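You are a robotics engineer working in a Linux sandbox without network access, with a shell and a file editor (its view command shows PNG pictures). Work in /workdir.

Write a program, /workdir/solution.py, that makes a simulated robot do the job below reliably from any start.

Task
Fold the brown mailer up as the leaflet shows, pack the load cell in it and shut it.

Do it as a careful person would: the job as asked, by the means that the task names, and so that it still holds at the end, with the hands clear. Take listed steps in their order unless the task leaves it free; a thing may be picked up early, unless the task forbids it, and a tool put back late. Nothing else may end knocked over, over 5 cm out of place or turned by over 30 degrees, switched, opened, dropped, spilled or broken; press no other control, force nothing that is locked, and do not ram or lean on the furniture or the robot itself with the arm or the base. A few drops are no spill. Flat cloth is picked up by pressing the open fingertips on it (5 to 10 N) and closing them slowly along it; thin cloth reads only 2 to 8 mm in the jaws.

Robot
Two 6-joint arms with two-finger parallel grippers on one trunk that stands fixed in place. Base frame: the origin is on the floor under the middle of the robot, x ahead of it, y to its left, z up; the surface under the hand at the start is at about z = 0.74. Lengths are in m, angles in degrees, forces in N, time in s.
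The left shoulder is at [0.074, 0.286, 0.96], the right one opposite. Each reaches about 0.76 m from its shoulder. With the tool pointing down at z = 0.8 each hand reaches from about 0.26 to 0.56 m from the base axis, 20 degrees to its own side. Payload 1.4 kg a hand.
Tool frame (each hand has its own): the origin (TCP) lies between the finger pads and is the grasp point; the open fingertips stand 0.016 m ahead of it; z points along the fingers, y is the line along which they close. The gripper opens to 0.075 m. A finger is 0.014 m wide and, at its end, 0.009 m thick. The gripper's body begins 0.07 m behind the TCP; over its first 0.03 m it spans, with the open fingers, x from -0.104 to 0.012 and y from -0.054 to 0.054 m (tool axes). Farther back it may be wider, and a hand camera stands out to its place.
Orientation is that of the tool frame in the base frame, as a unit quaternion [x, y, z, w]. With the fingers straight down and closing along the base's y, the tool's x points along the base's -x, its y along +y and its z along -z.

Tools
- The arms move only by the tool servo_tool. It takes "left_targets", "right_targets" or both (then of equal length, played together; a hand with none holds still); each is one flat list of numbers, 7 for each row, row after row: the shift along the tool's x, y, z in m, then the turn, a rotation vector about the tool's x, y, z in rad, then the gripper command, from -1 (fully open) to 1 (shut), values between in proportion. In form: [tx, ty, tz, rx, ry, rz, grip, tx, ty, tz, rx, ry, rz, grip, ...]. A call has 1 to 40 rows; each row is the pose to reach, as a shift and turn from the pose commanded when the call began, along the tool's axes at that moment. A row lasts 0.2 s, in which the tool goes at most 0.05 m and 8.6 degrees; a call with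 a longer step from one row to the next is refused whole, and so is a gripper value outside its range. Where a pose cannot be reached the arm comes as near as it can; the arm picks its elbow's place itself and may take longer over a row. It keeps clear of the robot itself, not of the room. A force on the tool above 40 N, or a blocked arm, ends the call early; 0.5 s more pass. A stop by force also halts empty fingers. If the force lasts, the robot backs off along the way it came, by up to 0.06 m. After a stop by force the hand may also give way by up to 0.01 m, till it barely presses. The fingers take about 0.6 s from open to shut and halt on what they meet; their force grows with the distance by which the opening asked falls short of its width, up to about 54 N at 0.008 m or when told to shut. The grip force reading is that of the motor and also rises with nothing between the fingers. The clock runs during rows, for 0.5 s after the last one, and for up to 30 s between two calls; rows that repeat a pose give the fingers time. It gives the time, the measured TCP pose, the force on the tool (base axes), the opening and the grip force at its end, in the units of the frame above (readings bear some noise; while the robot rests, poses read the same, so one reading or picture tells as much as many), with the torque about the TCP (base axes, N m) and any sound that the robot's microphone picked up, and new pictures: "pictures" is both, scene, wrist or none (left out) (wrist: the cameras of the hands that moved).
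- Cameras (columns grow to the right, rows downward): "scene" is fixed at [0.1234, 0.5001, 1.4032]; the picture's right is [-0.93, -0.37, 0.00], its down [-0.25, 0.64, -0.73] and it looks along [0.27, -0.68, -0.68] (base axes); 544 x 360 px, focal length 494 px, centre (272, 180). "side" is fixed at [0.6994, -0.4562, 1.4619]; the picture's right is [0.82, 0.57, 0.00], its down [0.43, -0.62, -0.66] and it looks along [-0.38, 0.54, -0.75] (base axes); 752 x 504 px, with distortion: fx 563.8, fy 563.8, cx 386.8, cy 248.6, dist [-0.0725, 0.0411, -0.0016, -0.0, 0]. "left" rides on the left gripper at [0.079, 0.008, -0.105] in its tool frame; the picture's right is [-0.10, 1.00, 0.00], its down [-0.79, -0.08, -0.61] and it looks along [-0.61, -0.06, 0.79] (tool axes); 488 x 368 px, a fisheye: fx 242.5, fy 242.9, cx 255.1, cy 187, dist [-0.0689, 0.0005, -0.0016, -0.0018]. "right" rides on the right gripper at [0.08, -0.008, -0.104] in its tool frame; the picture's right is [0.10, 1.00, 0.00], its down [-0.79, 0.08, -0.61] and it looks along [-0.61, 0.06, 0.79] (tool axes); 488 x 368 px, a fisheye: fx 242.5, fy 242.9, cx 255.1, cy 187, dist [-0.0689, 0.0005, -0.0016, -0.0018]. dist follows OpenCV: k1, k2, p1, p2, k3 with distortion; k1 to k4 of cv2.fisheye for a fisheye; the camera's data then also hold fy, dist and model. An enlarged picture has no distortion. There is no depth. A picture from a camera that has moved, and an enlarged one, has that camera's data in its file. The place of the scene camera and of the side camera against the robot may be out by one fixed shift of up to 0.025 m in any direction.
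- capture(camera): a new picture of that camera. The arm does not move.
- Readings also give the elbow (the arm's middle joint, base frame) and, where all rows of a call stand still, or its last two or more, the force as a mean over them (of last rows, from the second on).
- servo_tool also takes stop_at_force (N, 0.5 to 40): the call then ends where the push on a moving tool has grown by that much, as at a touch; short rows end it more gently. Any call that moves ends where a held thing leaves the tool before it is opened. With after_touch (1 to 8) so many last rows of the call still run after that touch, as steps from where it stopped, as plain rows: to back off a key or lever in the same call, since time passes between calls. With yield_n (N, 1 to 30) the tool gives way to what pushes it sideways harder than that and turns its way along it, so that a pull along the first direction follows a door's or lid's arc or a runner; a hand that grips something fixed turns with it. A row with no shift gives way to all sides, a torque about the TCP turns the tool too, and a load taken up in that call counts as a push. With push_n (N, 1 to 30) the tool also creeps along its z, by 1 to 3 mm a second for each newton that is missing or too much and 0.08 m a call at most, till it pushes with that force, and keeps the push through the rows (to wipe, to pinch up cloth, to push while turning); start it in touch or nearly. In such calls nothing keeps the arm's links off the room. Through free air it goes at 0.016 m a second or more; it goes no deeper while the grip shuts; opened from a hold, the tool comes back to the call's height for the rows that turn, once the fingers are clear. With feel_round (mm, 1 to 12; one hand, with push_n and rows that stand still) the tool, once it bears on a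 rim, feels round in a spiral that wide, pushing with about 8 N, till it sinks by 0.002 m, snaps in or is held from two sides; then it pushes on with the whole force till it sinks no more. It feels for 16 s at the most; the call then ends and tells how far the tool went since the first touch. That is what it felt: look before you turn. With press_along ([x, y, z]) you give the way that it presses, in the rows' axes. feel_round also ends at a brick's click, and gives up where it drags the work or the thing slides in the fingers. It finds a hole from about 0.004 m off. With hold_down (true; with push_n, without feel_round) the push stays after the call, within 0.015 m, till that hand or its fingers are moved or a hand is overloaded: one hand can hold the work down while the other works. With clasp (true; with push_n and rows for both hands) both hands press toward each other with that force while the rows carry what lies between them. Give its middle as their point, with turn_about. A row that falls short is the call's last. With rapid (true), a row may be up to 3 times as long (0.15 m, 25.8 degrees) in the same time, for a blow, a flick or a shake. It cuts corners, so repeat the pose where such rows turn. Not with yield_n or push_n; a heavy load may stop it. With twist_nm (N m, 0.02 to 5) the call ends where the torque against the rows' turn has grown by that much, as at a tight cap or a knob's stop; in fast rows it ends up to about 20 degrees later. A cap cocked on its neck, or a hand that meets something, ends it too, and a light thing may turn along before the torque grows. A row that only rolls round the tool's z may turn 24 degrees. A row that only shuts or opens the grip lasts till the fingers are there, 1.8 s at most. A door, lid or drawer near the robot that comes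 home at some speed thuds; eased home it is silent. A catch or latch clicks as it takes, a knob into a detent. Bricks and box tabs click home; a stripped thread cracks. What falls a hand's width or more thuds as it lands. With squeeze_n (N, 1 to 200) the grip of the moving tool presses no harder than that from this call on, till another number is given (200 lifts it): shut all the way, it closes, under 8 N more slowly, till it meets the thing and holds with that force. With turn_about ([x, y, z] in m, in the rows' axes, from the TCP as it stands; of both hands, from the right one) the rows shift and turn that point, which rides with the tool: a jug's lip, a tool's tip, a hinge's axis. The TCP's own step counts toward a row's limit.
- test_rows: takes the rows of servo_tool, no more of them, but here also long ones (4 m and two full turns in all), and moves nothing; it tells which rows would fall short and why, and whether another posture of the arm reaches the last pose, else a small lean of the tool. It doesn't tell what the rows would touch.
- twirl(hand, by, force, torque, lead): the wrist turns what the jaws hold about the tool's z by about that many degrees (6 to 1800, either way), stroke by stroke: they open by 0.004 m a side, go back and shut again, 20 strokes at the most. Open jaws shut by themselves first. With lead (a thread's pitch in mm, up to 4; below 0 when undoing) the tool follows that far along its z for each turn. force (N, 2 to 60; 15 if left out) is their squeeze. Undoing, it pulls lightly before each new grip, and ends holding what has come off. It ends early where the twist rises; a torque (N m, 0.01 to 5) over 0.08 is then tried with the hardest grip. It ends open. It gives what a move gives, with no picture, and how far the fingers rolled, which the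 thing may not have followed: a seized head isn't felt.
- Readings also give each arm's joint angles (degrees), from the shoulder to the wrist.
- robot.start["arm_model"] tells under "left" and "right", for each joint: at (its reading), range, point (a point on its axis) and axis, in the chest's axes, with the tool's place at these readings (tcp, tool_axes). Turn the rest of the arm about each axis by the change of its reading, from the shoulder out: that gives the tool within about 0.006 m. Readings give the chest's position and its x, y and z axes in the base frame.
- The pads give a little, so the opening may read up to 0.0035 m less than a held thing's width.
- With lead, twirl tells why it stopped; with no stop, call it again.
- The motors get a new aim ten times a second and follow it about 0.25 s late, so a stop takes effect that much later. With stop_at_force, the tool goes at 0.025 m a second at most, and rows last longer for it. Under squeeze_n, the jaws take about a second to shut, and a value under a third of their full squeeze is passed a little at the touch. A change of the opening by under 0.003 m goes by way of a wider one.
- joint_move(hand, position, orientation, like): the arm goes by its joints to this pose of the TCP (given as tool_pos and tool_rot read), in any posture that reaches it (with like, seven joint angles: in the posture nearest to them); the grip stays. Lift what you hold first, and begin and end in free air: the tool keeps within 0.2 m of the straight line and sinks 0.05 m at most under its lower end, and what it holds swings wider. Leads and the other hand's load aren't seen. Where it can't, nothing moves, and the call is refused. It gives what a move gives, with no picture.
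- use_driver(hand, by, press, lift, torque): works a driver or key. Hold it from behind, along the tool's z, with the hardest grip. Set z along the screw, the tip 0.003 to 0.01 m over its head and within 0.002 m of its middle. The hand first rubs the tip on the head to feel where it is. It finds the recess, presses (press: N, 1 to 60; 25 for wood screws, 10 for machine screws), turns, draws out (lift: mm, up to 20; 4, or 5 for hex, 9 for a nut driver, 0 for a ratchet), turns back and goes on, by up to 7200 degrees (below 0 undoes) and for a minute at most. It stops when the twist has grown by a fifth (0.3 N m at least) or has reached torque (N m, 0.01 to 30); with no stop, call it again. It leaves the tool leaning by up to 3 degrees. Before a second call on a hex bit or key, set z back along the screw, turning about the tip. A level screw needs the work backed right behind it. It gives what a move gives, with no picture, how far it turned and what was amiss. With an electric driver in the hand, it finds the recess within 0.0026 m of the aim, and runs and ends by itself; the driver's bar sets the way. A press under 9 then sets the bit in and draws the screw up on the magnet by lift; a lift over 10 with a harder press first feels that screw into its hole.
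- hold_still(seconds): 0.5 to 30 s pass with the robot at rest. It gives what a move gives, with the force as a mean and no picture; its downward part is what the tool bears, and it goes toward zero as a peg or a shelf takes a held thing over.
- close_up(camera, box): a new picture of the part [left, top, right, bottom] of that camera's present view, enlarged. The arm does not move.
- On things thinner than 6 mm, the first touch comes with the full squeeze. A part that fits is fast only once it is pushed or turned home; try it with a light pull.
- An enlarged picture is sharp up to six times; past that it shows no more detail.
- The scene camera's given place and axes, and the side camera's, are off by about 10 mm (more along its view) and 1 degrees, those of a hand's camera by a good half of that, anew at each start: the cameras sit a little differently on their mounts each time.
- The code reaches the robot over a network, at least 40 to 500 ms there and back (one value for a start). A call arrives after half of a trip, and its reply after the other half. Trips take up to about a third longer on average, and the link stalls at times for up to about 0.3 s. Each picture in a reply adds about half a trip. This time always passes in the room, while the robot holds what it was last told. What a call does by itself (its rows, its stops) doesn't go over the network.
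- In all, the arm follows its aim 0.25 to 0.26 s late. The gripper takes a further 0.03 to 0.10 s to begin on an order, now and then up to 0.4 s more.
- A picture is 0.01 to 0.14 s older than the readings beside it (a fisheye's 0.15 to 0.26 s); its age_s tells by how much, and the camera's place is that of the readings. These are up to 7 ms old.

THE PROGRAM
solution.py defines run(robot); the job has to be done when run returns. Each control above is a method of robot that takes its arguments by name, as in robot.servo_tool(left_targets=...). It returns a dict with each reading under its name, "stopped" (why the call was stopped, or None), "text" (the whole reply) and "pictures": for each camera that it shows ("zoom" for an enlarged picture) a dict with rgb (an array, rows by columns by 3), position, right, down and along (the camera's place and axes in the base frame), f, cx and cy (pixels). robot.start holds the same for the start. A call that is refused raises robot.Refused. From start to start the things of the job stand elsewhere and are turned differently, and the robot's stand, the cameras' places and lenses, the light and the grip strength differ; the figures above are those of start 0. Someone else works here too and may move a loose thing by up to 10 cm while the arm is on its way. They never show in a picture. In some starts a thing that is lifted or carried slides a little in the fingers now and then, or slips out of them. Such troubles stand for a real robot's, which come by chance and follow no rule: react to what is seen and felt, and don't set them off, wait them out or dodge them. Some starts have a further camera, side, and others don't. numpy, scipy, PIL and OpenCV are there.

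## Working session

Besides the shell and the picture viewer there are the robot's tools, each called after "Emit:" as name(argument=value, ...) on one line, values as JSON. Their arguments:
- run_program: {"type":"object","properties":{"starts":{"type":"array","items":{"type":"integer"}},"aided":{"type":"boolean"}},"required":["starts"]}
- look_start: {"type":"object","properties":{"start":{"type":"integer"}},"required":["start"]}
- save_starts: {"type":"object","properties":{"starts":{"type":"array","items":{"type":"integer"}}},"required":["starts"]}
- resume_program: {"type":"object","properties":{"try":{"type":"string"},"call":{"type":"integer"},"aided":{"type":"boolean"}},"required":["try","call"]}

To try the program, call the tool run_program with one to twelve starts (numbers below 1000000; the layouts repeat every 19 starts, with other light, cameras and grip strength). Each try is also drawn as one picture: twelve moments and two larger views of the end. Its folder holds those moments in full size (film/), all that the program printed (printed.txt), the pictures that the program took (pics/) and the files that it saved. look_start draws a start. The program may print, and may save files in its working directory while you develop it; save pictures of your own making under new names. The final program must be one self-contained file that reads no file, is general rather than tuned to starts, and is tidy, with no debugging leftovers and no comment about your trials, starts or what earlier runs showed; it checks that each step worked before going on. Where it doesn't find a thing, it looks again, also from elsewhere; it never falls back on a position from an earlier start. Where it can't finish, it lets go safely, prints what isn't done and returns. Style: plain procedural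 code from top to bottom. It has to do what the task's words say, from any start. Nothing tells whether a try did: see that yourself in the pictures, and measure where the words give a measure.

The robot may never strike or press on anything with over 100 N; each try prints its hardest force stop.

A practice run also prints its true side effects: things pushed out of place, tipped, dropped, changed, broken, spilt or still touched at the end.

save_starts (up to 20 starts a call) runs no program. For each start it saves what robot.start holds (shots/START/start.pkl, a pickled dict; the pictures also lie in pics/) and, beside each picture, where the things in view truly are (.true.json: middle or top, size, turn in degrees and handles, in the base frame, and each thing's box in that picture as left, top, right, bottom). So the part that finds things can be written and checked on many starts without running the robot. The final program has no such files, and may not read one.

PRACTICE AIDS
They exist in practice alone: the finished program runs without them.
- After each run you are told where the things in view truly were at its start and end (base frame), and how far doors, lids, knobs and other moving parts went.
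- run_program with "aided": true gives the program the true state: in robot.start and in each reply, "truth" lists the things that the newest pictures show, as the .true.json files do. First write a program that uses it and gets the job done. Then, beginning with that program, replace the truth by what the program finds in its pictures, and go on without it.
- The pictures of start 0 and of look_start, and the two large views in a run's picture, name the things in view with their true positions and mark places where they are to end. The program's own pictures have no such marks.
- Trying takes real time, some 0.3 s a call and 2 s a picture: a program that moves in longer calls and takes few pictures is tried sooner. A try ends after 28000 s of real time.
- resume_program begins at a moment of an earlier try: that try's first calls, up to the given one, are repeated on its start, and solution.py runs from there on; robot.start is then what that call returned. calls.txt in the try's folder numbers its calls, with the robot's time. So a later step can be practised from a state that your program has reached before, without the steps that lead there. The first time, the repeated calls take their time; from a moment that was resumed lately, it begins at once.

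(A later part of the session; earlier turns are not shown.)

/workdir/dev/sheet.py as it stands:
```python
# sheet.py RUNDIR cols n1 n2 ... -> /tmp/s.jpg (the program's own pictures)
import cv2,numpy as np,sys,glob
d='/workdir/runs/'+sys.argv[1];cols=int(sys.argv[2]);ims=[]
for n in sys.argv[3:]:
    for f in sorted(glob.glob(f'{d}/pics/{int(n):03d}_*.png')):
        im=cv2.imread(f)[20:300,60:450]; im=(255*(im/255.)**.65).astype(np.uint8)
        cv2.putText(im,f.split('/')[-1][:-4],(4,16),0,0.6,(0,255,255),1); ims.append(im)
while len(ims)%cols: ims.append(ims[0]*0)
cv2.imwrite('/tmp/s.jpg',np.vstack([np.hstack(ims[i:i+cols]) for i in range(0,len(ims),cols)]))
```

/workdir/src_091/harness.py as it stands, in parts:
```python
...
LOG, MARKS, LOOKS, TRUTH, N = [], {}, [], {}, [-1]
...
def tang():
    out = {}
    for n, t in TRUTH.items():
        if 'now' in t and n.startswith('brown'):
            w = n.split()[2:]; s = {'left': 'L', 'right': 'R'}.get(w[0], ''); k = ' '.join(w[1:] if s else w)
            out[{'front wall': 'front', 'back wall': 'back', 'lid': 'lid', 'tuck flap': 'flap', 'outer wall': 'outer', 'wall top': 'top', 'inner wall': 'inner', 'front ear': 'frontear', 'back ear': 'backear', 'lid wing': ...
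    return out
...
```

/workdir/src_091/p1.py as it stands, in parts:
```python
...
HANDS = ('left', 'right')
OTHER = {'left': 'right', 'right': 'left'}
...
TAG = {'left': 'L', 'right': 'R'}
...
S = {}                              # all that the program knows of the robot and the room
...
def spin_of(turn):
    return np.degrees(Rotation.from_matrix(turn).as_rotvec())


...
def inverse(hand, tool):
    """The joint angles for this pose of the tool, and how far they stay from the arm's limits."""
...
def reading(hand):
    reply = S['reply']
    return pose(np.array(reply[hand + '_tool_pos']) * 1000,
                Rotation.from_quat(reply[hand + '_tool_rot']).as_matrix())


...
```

View /tmp/s.jpg

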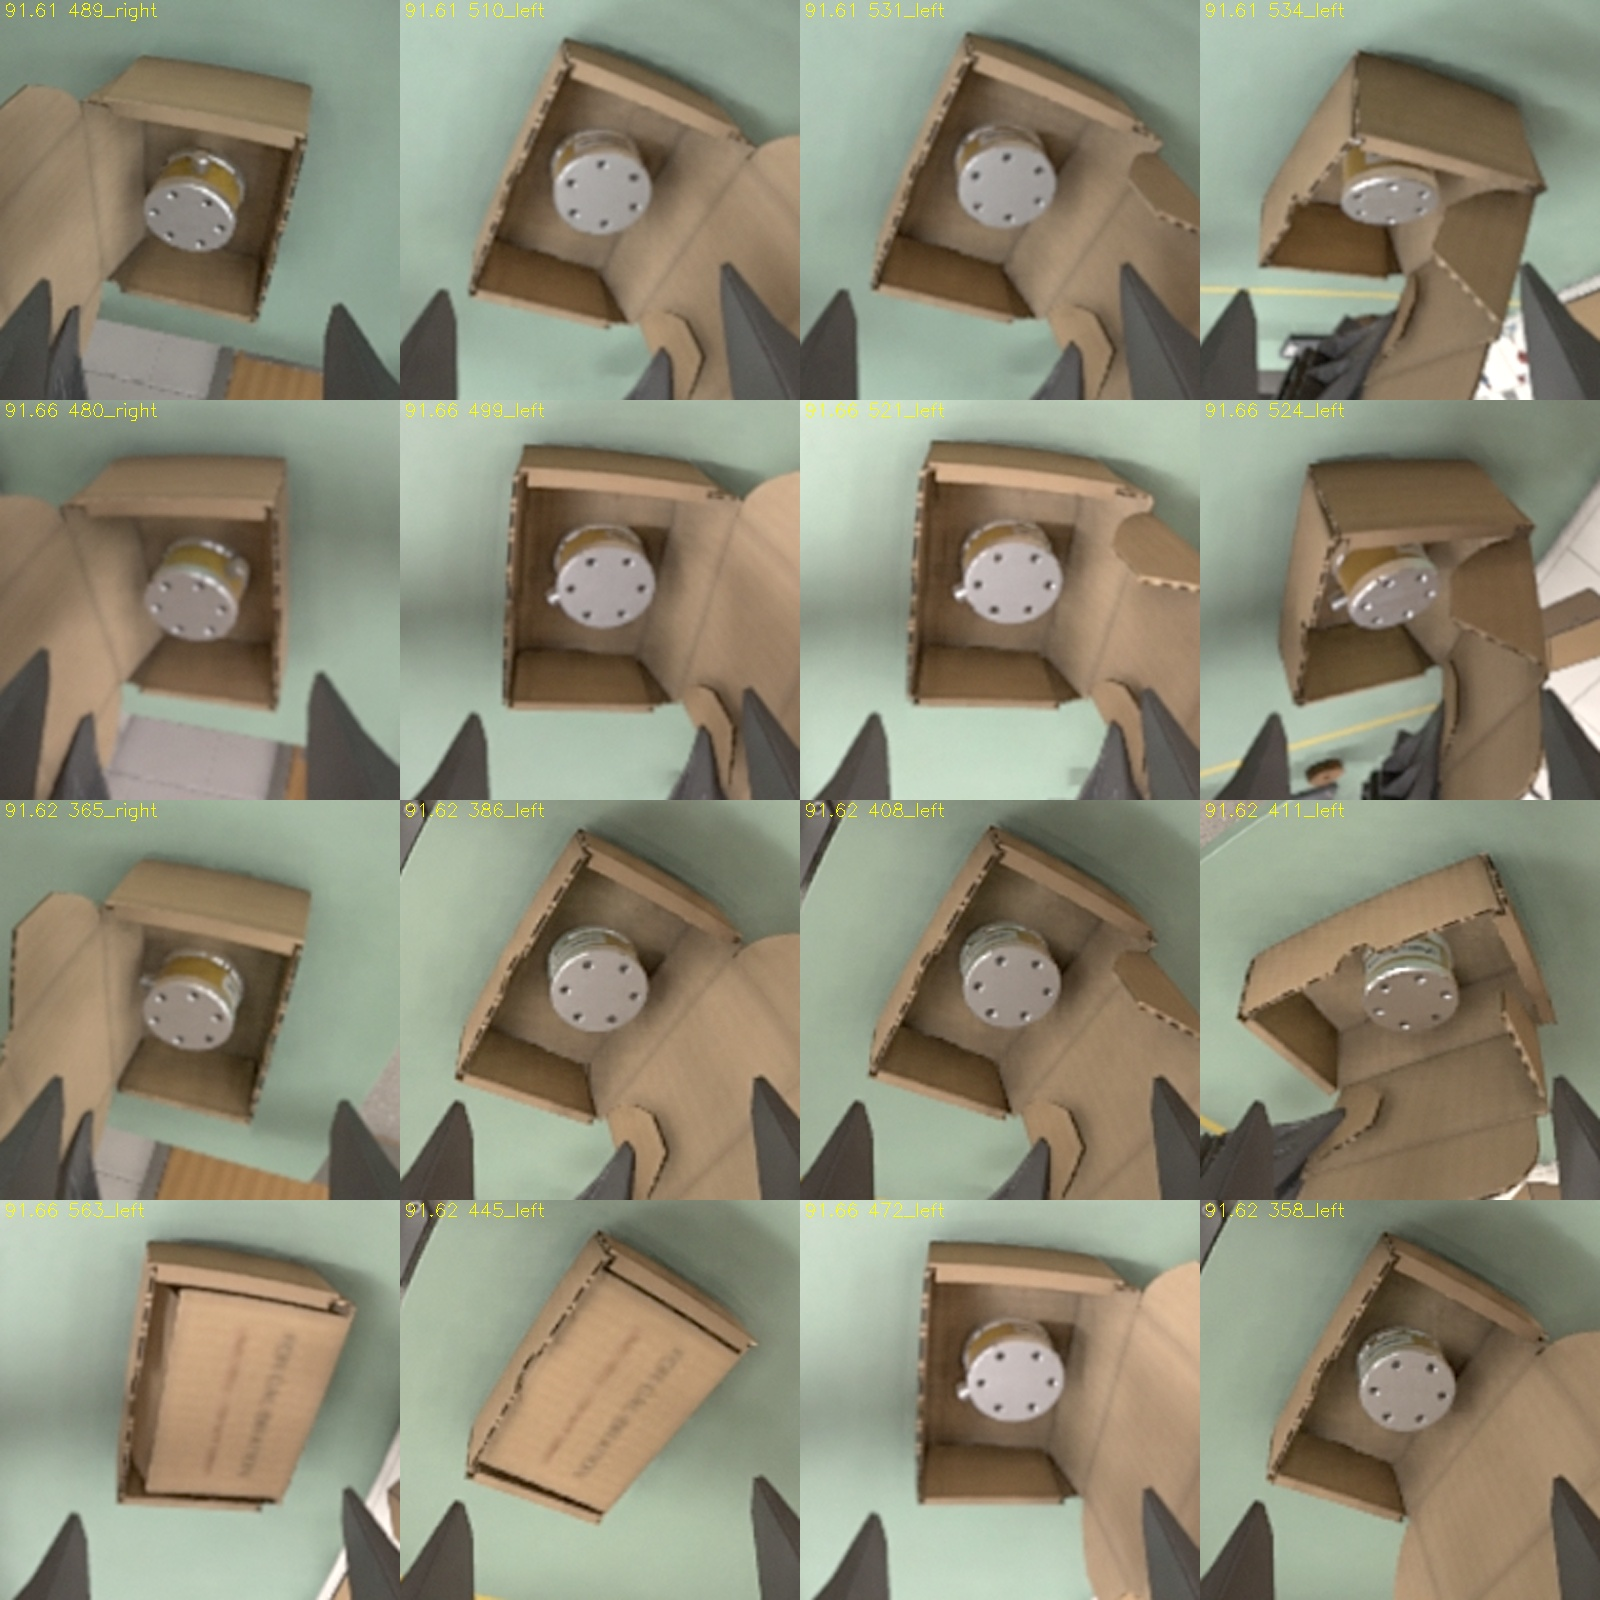

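```bash
cd /workdir; for s in 66:236:272 62:222:260 61:244:291; do IFS=: read a b c <<< $s; echo "## $a"; awk -v b=$b -v c=$c '$1>=b && $1<=c {printf "%s:%.1f%s ", $1, $2-p, substr($4,1,1)} {p=$2}' runs/091_start$a/calls.txt; echo; done
cat > /tmp/a.py <<'EOF'
exec(open('/workdir/dev/ld.py').read())
exec(open('/workdir/src/harness.py').read().split('def tang():')[1].split('def tpose')[0].join(['def tang():','']))
for d in sorted(glob.glob('runs/08[6789]_*')+glob.glob('runs/090_*')):
    try: LOG=pickle.load(open(d+'/log.pkl','rb'));LK=pickle.load(open(d+'/looks.pkl','rb'))
    except Exception as e: continue
    out=[]
    for l in LK:
        if l[2]==8:
            TRUTH=l[4];T=tang();h=OTHER[l[1]];s=TAG[h]
            if 'inner'+s not in T: continue
            g=[x[2] for x in LOG if x[0]<=l[0] and 'left_tool_pos' in x[2]][-1]
            n=0
            for x in LOG:
                if x[0]>l[0] and 'seat_tab' in x[1]:
                    n+=1
                    if 'click' in str(x[2].get('heard')): break
                if x[0]>l[0]+30: n=-1;break
            out.append('[%s f%.0f o%.1f t%.1f i%.1f sum%.1f g%.1f F%.1f n%d]'%(s,*[T.get(k,-1) for k in ('front','outer'+s,'top'+s,'inner'+s)],sum(T.get(k+s,0) for k in ('outer','top','inner')),g[h+'_opening']*1000,g[h+'_grip_force'],n))
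    if out: print(d[5:],*out[:3])
EOF
python3 /tmp/a.py; python3 dev/sheet.py 091_start64 4 374 381 402 425 428 456 462 474 477 496 501 514 517 541 546 558
```

```text
## 66
236:1.5s 237:1.7s 238:1.3s 239:1.6s 240:2.7s 241:3.9s 242:3.4s 243:1.5s 244:1.1s 245:1.5s 246:0.9j 247:1.0j 248:1.3s 249:1.2s 250:1.9s 251:2.1s 252:0.2c 253:4.8s 254:1.3s 255:2.3s 256:2.6s 257:3.1s 258:1.5s 259:2.0s 260:2.4s 261:1.7s 262:1.3s 263:1.2s 264:2.3s 265:1.5s 266:1.5s 267:1.5s 268:3.6s 269:0.3c 270:3.3s 271:0.3c 272:6.0s 
## 62
222:1.5s 223:1.2s 224:1.4s 225:2.6s 226:4.3s 227:3.2s 228:1.6s 229:1.4j 230:0.8j 231:0.8s 232:0.9s 233:2.0s 234:1.0s 235:1.7s 236:2.0s 237:0.1c 238:5.0s 239:1.2s 240:2.2s 241:2.4s 242:3.2s 243:1.6s 244:1.8s 245:1.8s 246:1.4s 247:1.4s 248:1.6s 249:0.8j 250:0.8j 251:1.0s 252:1.2s 253:1.6s 254:2.2s 255:1.4s 256:1.4s 257:1.2s 258:2.9s 259:0.1c 260:6.0s 
## 61
244:1.5s 245:1.8s 246:1.3s 247:1.5s 248:2.7s 249:4.5s 250:3.8s 251:1.8s 252:1.0j 253:0.9j 254:0.9s 255:1.2s 256:2.4s 257:1.3s 258:2.0s 259:1.9s 260:0.2c 261:4.2s 262:1.3s 263:2.3s 264:2.1s 265:3.5s 266:1.3s 267:2.0s 268:1.9s 269:1.5s 270:1.5s 271:1.6s 272:1.5s 273:1.5s 274:3.4s 275:2.0s 276:1.7s 277:1.7s 278:1.8s 279:2.4s 280:1.5j 281:0.9j 282:1.1s 283:1.4s 284:1.6s 285:2.3s 286:1.5s 287:1.5s 288:1.3s 289:3.2s 290:0.2c 291:11.6s 
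086_start11 [L f74 o89.2 t72.1 i101.7 sum263.0 g13.1 F1.7 n4]
086_start13 [L f66 o89.0 t71.6 i103.5 sum264.1 g13.2 F0.8 n3] [R f86 o89.6 t75.2 i103.7 sum268.5 g13.6 F0.1 n3]
086_start15 [L f57 o89.0 t71.5 i104.4 sum264.9 g12.9 F1.0 n4] [R f88 o89.4 t70.4 i104.9 sum264.7 g14.1 F0.0 n-1]
086_start16 [L f56 o89.0 t71.4 i103.5 sum263.9 g13.0 F1.0 n4] [R f88 o89.4 t80.2 i98.8 sum268.4 g13.3 F0.0 n1]
086_start17 [L f75 o89.4 t70.9 i104.7 sum265.0 g13.2 F0.5 n4] [R f87 o89.6 t70.3 i107.4 sum267.3 g12.6 F0.1 n-1] [R f88 o89.5 t79.2 i99.8 sum268.5 g12.8 F0.0 n2]
086_start18 [L f72 o89.3 t71.1 i105.1 sum265.5 g12.8 F0.3 n4] [R f86 o89.5 t78.4 i100.6 sum268.5 g13.3 F0.0 n3]
086_start2 [L f72 o89.1 t71.8 i102.6 sum263.5 g13.0 F1.0 n4]
086_start4 [L f57 o89.2 t71.3 i103.8 sum264.3 g12.5 F2.8 n4] [R f87 o89.4 t70.5 i105.1 sum265.0 g14.1 F0.1 n4]
086_start8 [L f59 o88.8 t71.8 i103.1 sum263.7 g13.3 F1.3 n4] [R f88 o89.5 t77.6 i101.3 sum268.4 g12.8 F0.2 n3]
087_start0 [L f56 o89.0 t71.5 i104.0 sum264.5 g12.8 F1.0 n5] [R f88 o89.6 t70.1 i107.3 sum267.0 g12.7 F0.2 n5]
087_start1 [L f62 o89.0 t71.8 i102.8 sum263.6 g13.4 F1.3 n4]
087_start10 [L f56 o88.9 t71.9 i102.7 sum263.5 g13.2 F1.8 n6]
087_start12 [L f75 o89.4 t71.0 i104.9 sum265.3 g12.7 F0.1 n4] [R f88 o89.5 t77.9 i101.1 sum268.5 g13.0 F0.1 n3]
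087_start13 [L f55 o89.0 t71.3 i104.0 sum264.3 g12.7 F1.3 n5] [R f86 o89.6 t75.2 i103.6 sum268.4 g14.1 F0.1 n3]
087_start3 [L f77 o89.4 t70.6 i105.4 sum265.4 g12.9 F0.1 n4] [R f89 o89.5 t76.6 i102.3 sum268.4 g13.5 F0.0 n3]
087_start5 [L f72 o89.3 t71.1 i105.5 sum265.9 g12.7 F0.2 n4] [R f86 o89.5 t76.6 i102.3 sum268.4 g13.1 F0.1 n3]
087_start6 [L f75 o89.4 t70.9 i104.6 sum264.9 g12.8 F0.6 n4] [R f87 o89.3 t71.2 i102.9 sum263.4 g13.2 F1.1 n5]
087_start7 [L f72 o89.2 t71.4 i103.4 sum264.0 g13.4 F1.0 n6] [R f87 o89.6 t70.4 i106.4 sum266.4 g12.7 F0.0 n-1]
087_start9 [L f77 o89.4 t70.6 i105.0 sum265.0 g13.5 F0.0 n3] [R f88 o89.6 t70.3 i107.0 sum266.9 g13.7 F0.1 n4]
088_start17 [L f73 o89.3 t71.3 i103.4 sum264.0 g13.2 F0.7 n5] [R f86 o89.7 t70.0 i108.1 sum267.8 g12.7 F0.2 n-1]
088_start20 [L f56 o89.1 t71.4 i103.8 sum264.3 g12.7 F2.9 n-1] [R f51 o74.2 t4.1 i3.1 sum81.4 g13.1 F0.0 n-1] [R f51 o70.5 t9.8 i3.3 sum83.6 g12.9 F1.1 n-1]
088_start21 [L f72 o89.1 t71.9 i102.3 sum263.3 g13.0 F0.7 n6]
088_start22 [L f56 o89.0 t71.8 i102.9 sum263.7 g13.2 F1.4 n5] [R f88 o89.5 t79.7 i99.3 sum268.5 g12.6 F0.7 n1]
088_start23 [L f73 o89.3 t71.0 i104.3 sum264.6 g12.7 F0.7 n6] [R f87 o89.5 t70.4 i105.7 sum265.6 g14.0 F0.0 n4]
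088_start24 [L f69 o89.3 t71.2 i105.3 sum265.8 g12.7 F0.2 n5] [R f78 o89.5 t77.7 i101.3 sum268.5 g13.8 F0.0 n3]
088_start26 [L f70 o89.2 t71.3 i103.9 sum264.4 g12.8 F0.1 n4] [R f78 o89.4 t70.8 i104.5 sum264.7 g12.7 F0.6 n8]
088_start27 [L f56 o89.0 t71.5 i103.7 sum264.2 g12.6 F1.9 n5] [R f78 o89.4 t71.3 i103.3 sum264.0 g13.0 F1.5 n-1]
088_start28 [L f76 o89.5 t70.9 i105.0 sum265.4 g12.1 F1.0 n3]
088_start29 [L f56 o88.9 t72.1 i102.3 sum263.3 g13.0 F1.5 n4] [R f78 o89.5 t70.8 i105.6 sum265.9 g12.5 F0.8 n5]
088_start31 [L f77 o89.5 t70.3 i107.0 sum266.8 g13.0 F0.1 n4]
089_start30 [L f63 o89.1 t71.5 i103.6 sum264.2 g12.6 F2.5 n3]
089_start32 [L f90 o81.2 t1.9 i124.3 sum207.4 g42.0 F46.1 n-1] [L f62 o87.2 t-8.0 i124.5 sum203.7 g42.3 F44.1 n-1] [L f88 o90.5 t52.3 i122.7 sum265.5 g13.5 F6.9 n-1]
089_start33 [L f75 o89.5 t70.4 i106.9 sum266.8 g13.3 F0.0 n4] [R f88 o89.5 t70.8 i105.1 sum265.4 g12.5 F0.1 n3]
089_start34 [L f71 o89.3 t71.2 i105.5 sum266.0 g12.8 F0.1 n5]
089_start35 [L f62 o89.0 t72.3 i101.7 sum263.0 g13.6 F2.9 n4] [R f89 o89.5 t76.8 i102.1 sum268.4 g13.0 F0.1 n3]
089_start36 [L f61 o88.9 t71.7 i103.2 sum263.8 g13.0 F1.8 n4] [R f87 o89.4 t80.2 i98.8 sum268.4 g13.7 F0.1 n-1]
089_start37 [L f59 o89.2 t71.4 i103.5 sum264.1 g13.2 F1.8 n3] [R f84 o89.4 t71.0 i104.0 sum264.4 g13.0 F1.6 n5]
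089_start38 [L f88 o82.0 t-0.1 i120.8 sum202.7 g42.6 F49.2 n-1] [L f53 o12.8 t51.2 i121.3 sum185.3 g13.1 F0.1 n-1] [L f52 o13.1 t20.6 i74.8 sum108.5 g13.1 F0.0 n-1]
089_start39 [L f58 o89.2 t71.3 i103.7 sum264.2 g12.6 F2.8 n5] [R f88 o89.7 t70.1 i107.8 sum267.6 g12.7 F0.0 n3]
089_start41 [L f56 o89.1 t71.4 i104.1 sum264.6 g12.8 F0.6 n6]
089_start44 [L f76 o89.3 t71.4 i103.0 sum263.7 g13.2 F0.7 n4]
089_start47 [L f72 o89.2 t71.2 i103.9 sum264.3 g12.9 F0.6 n7]
090_start49 [L f73 o89.2 t71.3 i103.5 sum264.0 g12.9 F1.3 n5]
090_start51 [L f61 o89.4 t71.3 i103.2 sum263.9 g13.6 F2.0 n4] [R f87 o89.5 t78.1 i100.8 sum268.4 g12.9 F0.1 n1]
090_start53 [L f59 o89.1 t71.4 i104.6 sum265.1 g12.4 F1.0 n4] [R f87 o89.6 t75.8 i103.1 sum268.5 g13.3 F0.0 n3]
```

View /tmp/s.jpg

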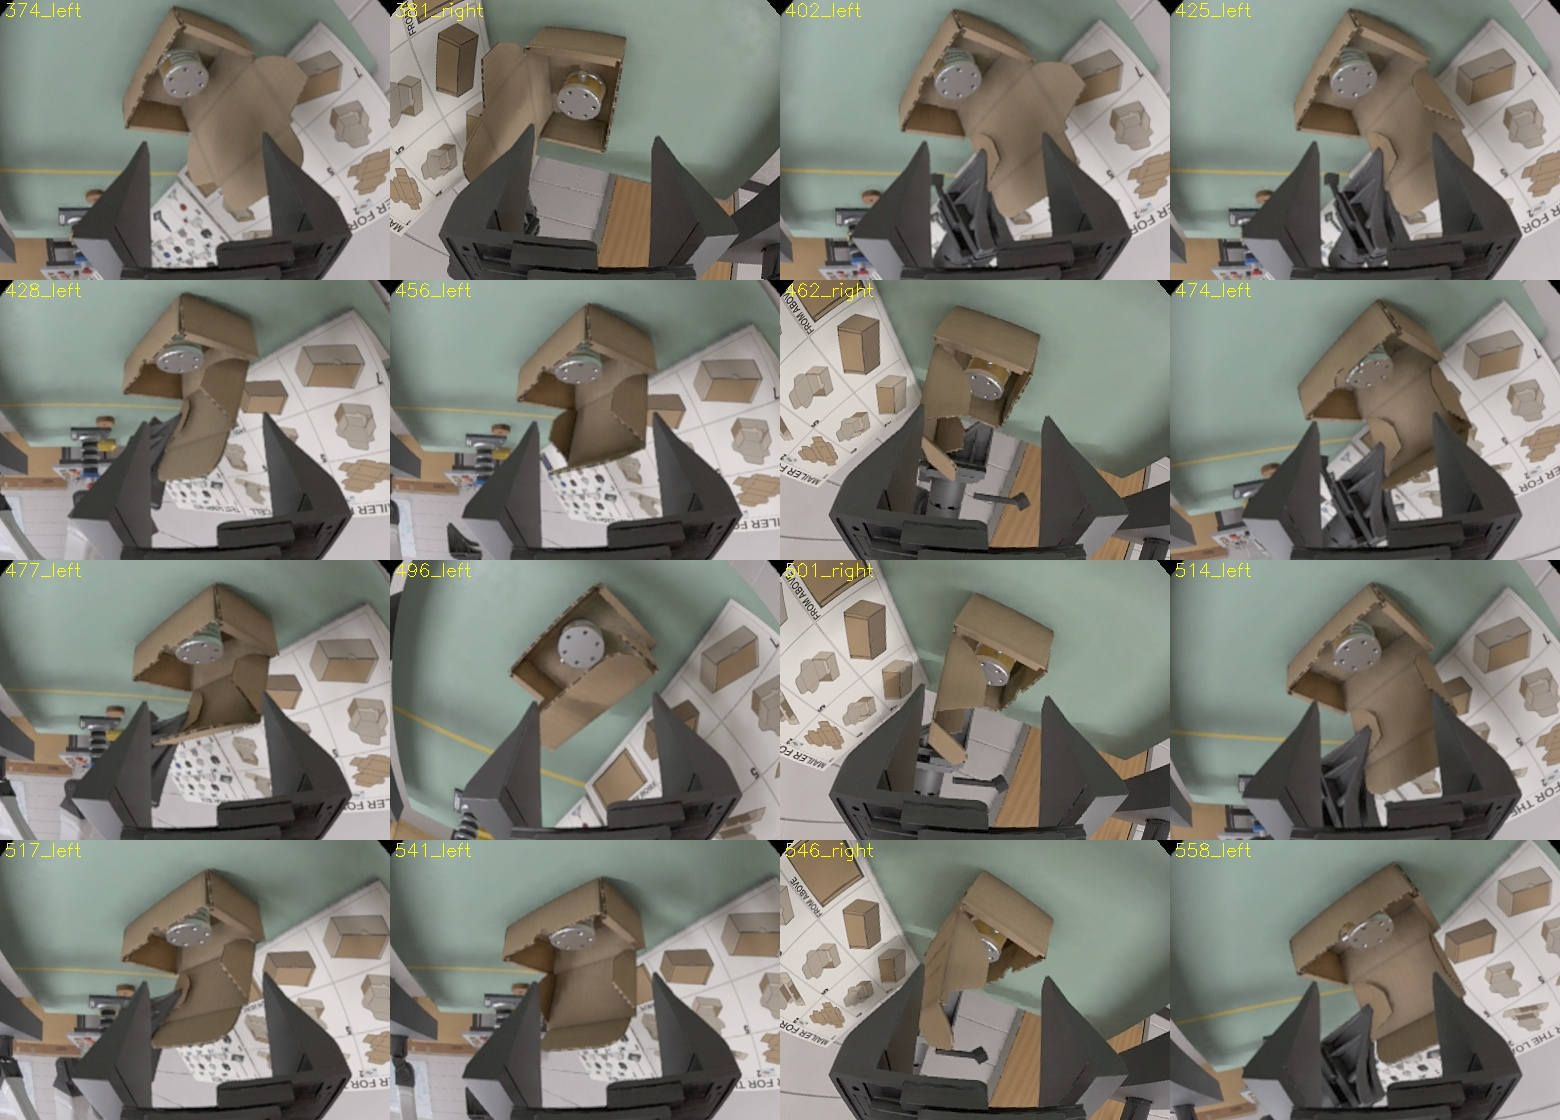

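```bash
cd /workdir && awk '$1>=368 && $1<=500 {printf "%s:%.1f%s ", $1, $2-p, substr($4,1,1)} {p=$2}' runs/091_start64/calls.txt; echo; grep -v "servo_tool$\|capture$\|joint_move$" runs/091_start64/calls.txt | head; ls runs/091_start64/film; grep -h "^== 2" runs/087_start7/out.txt runs/088_start26/out.txt; grep -h "look" runs/088_start26/out.txt | tail -4 | cut -c1-100; cat dev/dry2.py; grep -n "def carry_to_bench" -A14 src/p4.py
```

```text
368:1.6s 369:2.6s 370:1.3s 371:1.9s 372:1.4s 373:1.4s 374:1.9s 375:2.0s 376:1.4s 377:2.8s 378:0.3c 379:5.8s 380:2.4s 381:0.2c 382:3.9s 383:1.9s 384:1.6s 385:1.3s 386:1.2s 387:1.3s 388:1.4s 389:1.1s 390:1.2s 391:1.1s 392:1.6s 393:1.4s 394:1.6s 395:2.0s 396:1.0j 397:0.9j 398:1.4s 399:1.5s 400:1.3s 401:3.9s 402:1.5s 403:1.5s 404:1.2s 405:4.6s 406:1.1s 407:3.5s 408:0.3c 409:4.3s 410:2.3s 411:1.7s 412:4.2s 413:0.2c 414:3.4s 415:2.3s 416:1.6s 417:1.3s 418:1.6s 419:2.7s 420:1.9s 421:1.3s 422:3.5s 423:2.5s 424:3.3s 425:0.2c 426:6.0s 427:2.1s 428:0.2c 429:3.9s 430:2.0s 431:1.5s 432:1.4s 433:1.8s 434:1.0j 435:0.9j 436:1.3s 437:1.5s 438:1.2s 439:4.4s 440:1.5s 441:1.6s 442:1.1s 443:4.5s 444:1.0s 445:3.0s 446:0.3c 447:5.7s 448:2.4s 449:1.5s 450:4.3s 451:0.2c 452:4.3s 453:2.4s 454:2.0s 455:1.4s 456:1.7s 457:2.7s 458:1.4s 459:1.3s 460:3.6s 461:2.5s 462:2.9s 463:0.4c 464:7.1s 465:2.2s 466:0.2c 467:4.2s 468:1.9s 469:1.6s 470:1.3s 471:1.4s 472:1.1s 473:1.3s 474:1.1s 475:1.2s 476:1.8s 477:1.0j 478:0.9j 479:1.3s 480:1.6s 481:1.2s 482:4.2s 483:1.4s 484:1.6s 485:1.1s 486:4.5s 487:1.1s 488:3.5s 489:0.3c 490:4.9s 491:2.3s 492:1.6s 493:4.3s 494:0.2c 495:4.1s 496:2.3s 497:1.6s 498:1.2s 499:1.5s 500:2.7s 
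147 345.0 s hold_still
632 1346.6 s hold_still
00_0s.png
01_41s.png
02_81s.png
03_155s.png
04_220s.png
05_311s.png
06_492s.png
07_684s.png
08_892s.png
09_1046s.png
10_1230s.png
11_1368s.png
== 2 set the load cell aside call 39 t 78.0 {'tape': -80, 'near': 156, 'left': 384, 'far': 596}
== 2 set the load cell aside call 39 t 70.6 {'tape': -80, 'near': 156, 'left': 384, 'far': 596}
  556 look l [ 441  149 -112] [ 8.3 11.9  1.5] front=78/78 back=91/89 lid=25/27 q 0.87
  597 look l [ 436  149 -119] [ 7.6 10.9  1.5] front=76/77 back=91/-99 lid=93/94 flap=82/85 wingR=97
  599 look l [ 436  149 -119] [ 7.6 11.2  1.6] front=74/77 back=91/-99 q 0.93
  611 look l [ 445  146 -125] [ 8.2 12.1  1.7] front=93/89 back=93/-99 lid=90/92 q 0.97
import sys,time,traceback
for f in 'p1 p2 p3 p4'.split(): exec(compile(open(f'/workdir/src/{f}.py').read(),f,'exec'))
np.set_printoptions(suppress=True,linewidth=200,precision=0)
L={0:(294,-34,-102,368,-214,0,0),1:(427,62,29,379,-207,100,50),2:(384,-75,-61,345,-251,50,0),3:(433,135,-142,408,-113,50,100),4:(444,128,168,586,2,100,100),5:(508,215,-124,585,-58,150,200),6:(283,232,-118,393,-57,0,150),7:(331,88,-96,330,-127,0,150),8:(351,118,-61,596,8,100,100),9:(247,26,-53,415,-170,0,0),10:(400,43,-73,547,-141,50,100),11:(316,95,161,406,-132,0,50),12:(390,60,-1,379,-176,100,50),13:(402,144,158,577,-107,100,150),14:(245,207,-67,437,-1,0,200),15:(331,99,-65,564,11,50,150),16:(356,103,-56,463,-94,50,100),17:(491,187,132,590,-86,100,200),18:(419,126,-120,665,-32,150,150)}
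FAR={0:616,1:616,2:648,3:620,4:748,5:764,6:572,7:596,8:660,9:556,10:656,11:564,12:644,13:692,14:532,15:644,16:564,17:668,18:756}
def arm_balls(h,T):
    q=inverse(h,T)[0];R=rz(SIDE[h]*q[0]);p=shoulder(h)+R@[20,0,0];P=[]
    for a,link in zip(q[1:4],LINKS): R=R@ry(a);p=p+R@link;P.append(p)
    return np.array([*np.linspace(P[0],P[1],7),P[2]+R@[-65,0,0],P[2]+R@[-50,0,-45]])
def dense(T,gap):
    c=hand_corners(T,gap);return ((c[:,:,None]+c[:,None])/2)[:,np.triu_indices(8)[0],np.triu_indices(8)[1]].reshape(-1,3)
class Fake:
    class Refused(Exception): pass
    def __init__(s,lay):
        s.T={h:pose([280,-SIDE[h]*200,970],lean(180,0,0)) for h in HANDS};s.g={h:75 for h in HANDS};s.lay=lay;s.worst={};s.n=0;s.rows=0
    def r(s):
        r={'stopped':None,'clock':0,'pictures':{h:None for h in HANDS}}
        for h in HANDS:
            r[h+'_tool_pos']=s.T[h][:3,3]/1000;r[h+'_tool_rot']=Rotation.from_matrix(s.T[h][:3,:3]).as_quat();r[h+'_opening']=s.g[h]/1000
            if s.g[h]<.1:
                st=s.stack();r[h+'_opening']=(52 if 'carry_cell' in st else 9 if 'seat_tab' in st else 5 if 'fold_wing' in st else 2)/1000
        if 'seat_tab' in s.stack(): r['heard']='click'
        return r
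    def stack(s): return [f.name for f in traceback.extract_stack() if f.filename in('p3','p4') and f.name not in('play','move','move_both','attempt','<lambda>')]
    def rec(s,n,v,h):
        if v<s.worst.get(n,(1e9,))[0]: s.worst[n]=(v,h[0]+':'+'/'.join(s.stack()[-3:])+':'+str([f.lineno for f in traceback.extract_stack() if f.filename=='p4'][-1:]))
    def servo_tool(s,**k):
        rows={h:np.reshape(k[h+'_targets'],(-1,7)) for h in HANDS if h+'_targets' in k};A=dict(s.T);dx,dy=s.lay[5:];s.n+=1
        for i in range(len(list(rows.values())[0])):
            s.rows+=1
            for h,R in rows.items():
                T=A[h]@pose(R[i,:3]*1000,spin(np.degrees(R[i,3:6])));D=inv(s.T[h])@T
                assert norm(D[:3,3])<49.9 and norm(spin_of(D[:3,:3]))<8.55,(D,s.stack())
                same=np.allclose(T,s.T[h]);s.T[h]=T;s.g[h]=37.5*(1-R[i,6])
                if same: continue
                P=dense(T,s.g[h]);B=arm_balls(h,T);o=OTHER[h];OB=arm_balls(o,s.T[o])
                s.rec('reach',inverse(h,T)[1],h)
                s.rec('deck',min(box_distance(P,*DECK),box_distance(B,*DECK)-42),h)
                neck=np.array([[385+dx,-477+dy,822],[415+dx,-337+dy,748]]),np.array([[30,30,83],[24,24,8]])
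                s.rec('neck',min(box_distance(P,*neck),box_distance(B,*neck)-42),h)
                s.rec('leaflet',(S['area']['far']+.3*(P[:,2]-740)-P[:,0]).min(),h)
                s.rec('hands',min(box_distance(apply(inv(s.T[o]),P),*hand_boxes(s.g[o])),box_distance(apply(inv(T),dense(s.T[o],s.g[o])),*hand_boxes(s.g[h])),box_distance(apply(inv(s.T[o]),B),*hand_boxes(75))-42,box_distance(apply(inv(T),OB),*hand_boxes(75))-42,norm(B[:,None]-OB,axis=2).min()-84),h)
                st=s.stack()
                if 'carry_cell' not in st and 'cell' in S: s.rec('cell',box_distance(P,np.array([[*S['cell'],758]]),np.array([[26,26,18]])) if 'shut_lid' not in st and 'square_front' not in st else 99,h)
                if (st[-1]=='travel' or st[-1]=='carry_cell' and T[2,3]>790) and S['mailer'] is not None:
                    C=place_points(placed_panels(S['mailer'],S['angles']),COARSE_RIM[0],COARSE_RIM[2]);s.rec('card',box_distance(apply(inv(T),C),*hand_boxes(s.g[h])),h)
        return s.r()
    def capture(s,**k): return s.r()
    def hold_still(s,**k): return s.r()
    def joint_move(s,hand,position,orientation): s.T[hand]=pose(np.array(position)*1000,Rotation.from_quat(orientation).as_matrix());return s.r()
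make_view=lambda h,p:{'hand':h}
def rough_fit(v,f,a,*_):
    a=dict(a)
    if 30<a['front']<40: a['front']=36
    if a['back']==85: a['back']=92
    return a['outerL']+a['outerR'],f,a
fine_fit=lambda v,f,a,*_,**k:(f,a,1)
find_disc=lambda *a:(S['cell'],1)
find_blank=lambda v:(S['mailer'],1)
camera_pose=lambda v:np.eye(4)
solve_calibration=lambda s:(S['mailer'],S['offsets'],S['mounts'],0)
find_work_area=lambda v:S['area']
NOTES=[]
_ft=fingertips
def fingertips(hand,point=END):
    f=sys._getframe(1)
    return f.f_locals['k']['place'] if f.f_code.co_name in('press_through','steer_lid') else _ft(hand,point)
def spy(name,f):
    g=globals()[name]
    def w(*a,**k):
        out=g(*a,**k);NOTES.append(f(a,out));return out
    globals()[name]=w
spy('slide_within_reach',lambda a,o:f"slide{planar(S['mailer'])}");spy('wedge_edge',lambda a,o:f'wedge{a[0][0]}{a[1]}');spy('lever_wall',lambda a,o:'lev');spy('carry_cell',lambda a,o:'cell')
spy('grip_wall',lambda a,o:f'grip{a[0][0]}{a[1][2]}/{a[2]:.0f}' if abs(a[1][2])!=48 else '')
_cmd=command;NUD={}
def command(hand,k):
    T=_cmd(hand,k);a=norm(spin_of(T[:3,:3].T@forward(hand,joints_for(hand,k)[0])[:3,:3])) if joints_for(hand,k)[1]<=2 else 0
    if a>3:
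        f=[f for f in traceback.extract_stack() if f.filename=='p4'][-1];n=f'{hand[0]}:{f.name}:{f.lineno}';NUD[n]=max(NUD.get(n,0),round(a))
    return T
def dry(i,lay):
    NUD.clear()
    R=Fake(lay);x,y,yaw,cx,cy,dx,dy=lay;S.clear();NOTES.clear();t0=time.time()
    S.update(robot=R,reply=R.r(),mailer=on_table(x,y,yaw),angles=dict.fromkeys(PANELS,0),unsure={},maybe=(),clicked=False,unheard={},holds={},adrift=set(),aim=dict(R.T),gap=dict(R.g),offsets={h:np.zeros(6) for h in HANDS},cell=np.array([cx,cy]),area=dict(near=160+dx,far=FAR.get(i,max(560+dx,x+230*max(-sin(yaw),0)+40)),left=222+dy,tape=-250+dy))
    S['mounts']={h:pose([79,0,-105]) for h in HANDS}
    for name,step in STEPS:
        try: step()
        except Trouble as e: NOTES.append(f'\n   FAIL {name}: {e} '+'/'.join(f'{f.name}:{f.lineno}' for f in traceback.extract_tb(e.__traceback__)[1:]));break
    print(i,planar(S['mailer']),R.n,'calls',R.rows,'rows','%.0fs'%(time.time()-t0),*[n for n in NOTES if n])
    print('    ',*[f'{n}={v:.0f}({w})' for n,(v,w) in R.worst.items() if v<(2 if n=='reach' else 12)],*[f'{n}~{a}' for n,a in NUD.items()],flush=True)
if __name__=='__main__':
    for i in [int(a) for a in sys.argv[1:]] or L: dry(i,L[i])
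315:def carry_to_bench():
316-    """Bring the mailer within reach of both hands, with room for the right one beside it."""
317-    area = S['area']
318-    y = max(area['tape'] + np.interp(area['tape'], [-70, -50], [260, 248]), 40)
319-    S['bench'] = kept_clear(on_table(np.clip(min(area['far'] - 130, 605 - y), 403, 415), y, -89))
320-    carry_to(S['bench'])
321-
322-
323-def side_grasp(hand, y=-80):
324-    return 31 * SIDE[hand], y, 48 * SIDE[hand], -SIDE[hand]
325-
326-
327-def let_go(hand):
328-    """Take this hand off the front wall; one that nothing else holds is first eased back."""
329-    if hand in S['holds']:
```

View /workdir/runs/091_start64/film.png

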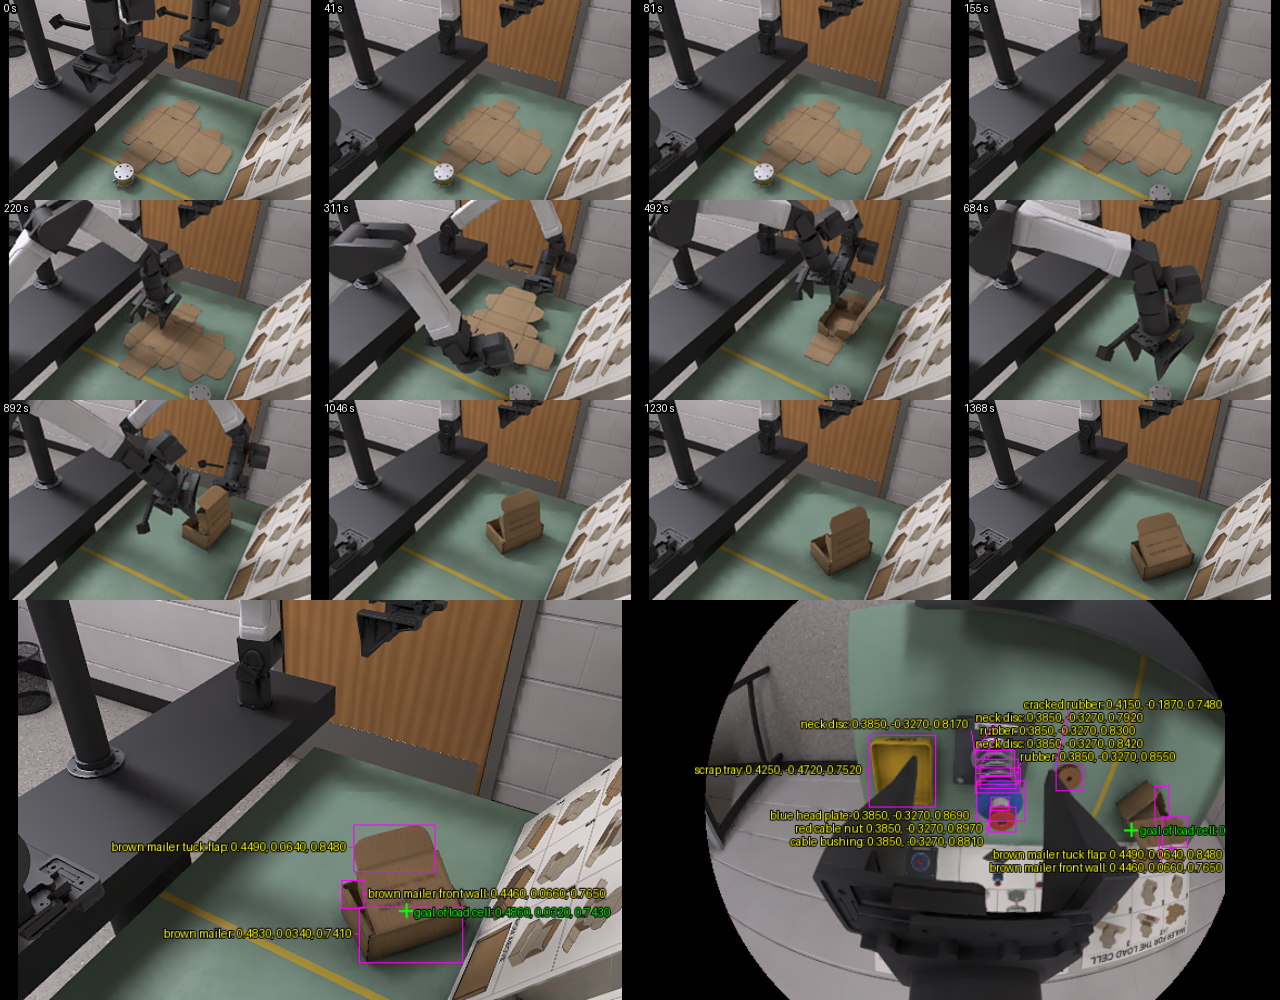

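```bash
cd /workdir && grep -H "blocked" runs/0[6-9]*/out.txt | grep '!' | grep "'\] stopped stopped\|stopped stopped" | cut -c6-130 | head -30
cat > /tmp/a.py <<'EOF'
exec(open('/workdir/dev/ld.py').read())
np.set_printoptions(precision=1)
rows=[]
for d in sorted(glob.glob('runs/08[6789]_*')+glob.glob('runs/090_*')):
    try: LOG=pickle.load(open(d+'/log.pkl','rb'))
    except Exception as e: continue
    for i,e in enumerate(LOG[:-1]):
        if 'left_tool_pos' not in e[2] or not e[1] or e[2]['stopped']: continue
        S['reply']=e[2];aim=LOG[i+1][3]
        for h in HANDS:
            if np.allclose(aim[h],e[3][h]): continue
            D=inv(reading(h))@aim[h];p=norm(D[:3,3])
            if p>35:
                dq=inverse(h,aim[h])[0]-inverse(h,reading(h))[0]
                rows.append((p,norm(spin_of(D[:3,:3])),abs(dq).max(),norm(aim[h][:3,3]-e[3][h][:3,3]),d[5:],e[0],h,e[1][-2:],dq))
rows.sort(key=lambda r:-r[0])
for r in rows[:14]: print('%.0fmm %.1fdeg dq%.1f moved%.0f'%r[:4],*r[4:])
print()
for r in [r for r in rows if r[6]=='right' and 'press_through' in r[7]][:16]: print('%.0fmm %.1fdeg dq%.1f moved%.0f'%r[:4],*r[4:])
EOF
python3 /tmp/a.py
```

```text
070_start10/out.txt:  ! 221 ['set_aim'] stopped stopped (left hand): the arm was blocked (forearm on the other arm); the comm
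071_start10/out.txt:  ! 438 ['set_aim'] stopped stopped (left hand): the arm was blocked (hand on the robot's body); the comm
071_start10/out.txt:  ! 442 ['set_aim'] stopped stopped (left hand): the arm was blocked (hand on the robot's body); the comm
071_start10/out.txt:  ! 444 ['set_aim'] stopped stopped (left hand): the arm was blocked (hand on the robot's body); the comm
079_start1/out.txt:  ! 66 ['wedge_edge'] stopped stopped in row 1 (left hand): the arm was blocked (hand on something outside
079_start1/out.txt:  ! 85 ['wedge_edge'] stopped stopped in row 9 (left hand): the arm was blocked; the commanded pose is now
079_start1/out.txt:  ! 104 ['wedge_edge'] stopped stopped in row 9 (left hand): the arm was blocked; the commanded pose is no
088_start26/out.txt:  ! 519 ['press_through'] stopped stopped in row 3 (right hand): the arm was blocked; the commanded pose 
104mm 16.6deg dq11.1 moved134 087_start5 138 right ['raise_back_wall', 'crease_back_wall'] [-0.1  6.1  3.5  3.8 11.1 -2.6]
102mm 16.6deg dq11.5 moved131 089_start36 133 right ['raise_back_wall', 'crease_back_wall'] [-0.1  6.1  3.4  3.4 11.5 -2.4]
102mm 16.9deg dq11.2 moved129 087_start7 142 right ['raise_back_wall', 'crease_back_wall'] [-0.   6.5  3.   4.2 11.2 -2.7]
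102mm 16.4deg dq11.2 moved131 088_start17 126 right ['raise_back_wall', 'crease_back_wall'] [-0.1  6.1  3.4  3.5 11.2 -2.6]
101mm 17.1deg dq8.0 moved51 088_start17 60 left ['raise_front_wall', 'wedge_edge'] [ 0.3  5.2  3.5  8.  -5.1  2. ]
100mm 16.2deg dq11.3 moved131 088_start24 131 right ['raise_back_wall', 'crease_back_wall'] [-0.1  6.   3.4  3.2 11.3 -2.6]
100mm 16.8deg dq11.4 moved128 088_start26 156 right ['raise_back_wall', 'crease_back_wall'] [ 0.1  6.4  2.9  4.1 11.4 -2.6]
100mm 16.2deg dq11.4 moved130 087_start17 133 right ['raise_back_wall', 'crease_back_wall'] [-0.1  6.2  3.   3.3 11.4 -2.6]
100mm 16.5deg dq11.6 moved130 086_start17 140 right ['raise_back_wall', 'crease_back_wall'] [-0.1  6.2  2.9  3.7 11.6 -2.6]
98mm 16.3deg dq11.0 moved130 090_start53 128 right ['raise_back_wall', 'crease_back_wall'] [-0.1  5.9  3.2  3.9 11.  -2.4]
98mm 16.2deg dq11.2 moved130 089_start34 165 right ['raise_back_wall', 'crease_back_wall'] [-0.   6.1  2.9  3.8 11.2 -2.5]
98mm 16.2deg dq11.3 moved129 087_start13 121 right ['raise_back_wall', 'crease_back_wall'] [ 0.1  6.   3.1  3.5 11.3 -2.5]
98mm 16.3deg dq11.1 moved131 086_start15 131 right ['raise_back_wall', 'crease_back_wall'] [-0.   6.1  2.8  4.1 11.1 -2.4]
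97mm 16.1deg dq11.4 moved128 089_start32 129 right ['raise_back_wall', 'crease_back_wall'] [ 0.   6.   3.2  3.2 11.4 -2.4]

90mm 17.5deg dq10.2 moved7 089_start34 568 right ['fold_flap', 'press_through'] [ 0.2  3.1  1.9 10.2 -0.2  4. ]
87mm 17.1deg dq10.0 moved2 089_start34 566 right ['fold_flap', 'press_through'] [-0.   3.   1.9 10.   0.5  3.8]
87mm 16.9deg dq10.0 moved7 089_start34 564 right ['fold_flap', 'press_through'] [-0.1  3.1  1.7 10.   0.7  3.7]
84mm 16.4deg dq9.7 moved0 089_start34 562 right ['fold_flap', 'press_through'] [-0.5  3.   1.6  9.7  1.4  3.5]
84mm 16.4deg dq9.5 moved4 089_start34 560 right ['fold_flap', 'press_through'] [-0.4  3.   1.7  9.5  1.6  3.6]
82mm 15.1deg dq9.3 moved4 089_start34 558 right ['fold_flap', 'press_through'] [-0.6  3.   1.6  9.3  1.9  1.7]
81mm 15.8deg dq9.5 moved3 088_start26 517 right ['fold_flap', 'press_through'] [ 0.6  2.8  1.9  9.5 -1.6  2.4]
79mm 15.4deg dq9.1 moved13 088_start26 515 right ['fold_flap', 'press_through'] [ 0.5  2.8  1.9  9.1 -1.2  2.4]
79mm 15.5deg dq8.8 moved8 088_start24 404 right ['fold_flap', 'press_through'] [ 0.6  2.5  2.3  8.8 -1.2  2.6]
76mm 14.2deg dq9.3 moved5 088_start26 570 right ['fold_flap', 'press_through'] [ 0.5  2.5  1.7  9.3 -1.3  1.4]
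76mm 15.1deg dq8.7 moved6 089_start36 410 right ['fold_flap', 'press_through'] [ 0.4  2.7  1.9  8.7 -0.4  2.5]
76mm 17.0deg dq10.1 moved4 088_start22 537 right ['fold_flap', 'press_through'] [ 0.5  2.1  2.2 10.1 -2.5  3.5]
76mm 15.6deg dq8.6 moved9 089_start33 524 right ['fold_flap', 'press_through'] [ 0.6  2.5  2.1  8.6 -1.4  3.3]
74mm 15.0deg dq8.4 moved10 088_start24 402 right ['fold_flap', 'press_through'] [ 0.2  2.4  2.   8.4 -0.3  3. ]
74mm 13.7deg dq9.1 moved5 088_start26 568 right ['fold_flap', 'press_through'] [ 0.3  2.5  1.6  9.1 -0.5  1.3]
73mm 16.4deg dq10.0 moved6 088_start22 535 right ['fold_flap', 'press_through'] [ 0.4  2.1  2.  10.  -1.9  3.1]
```

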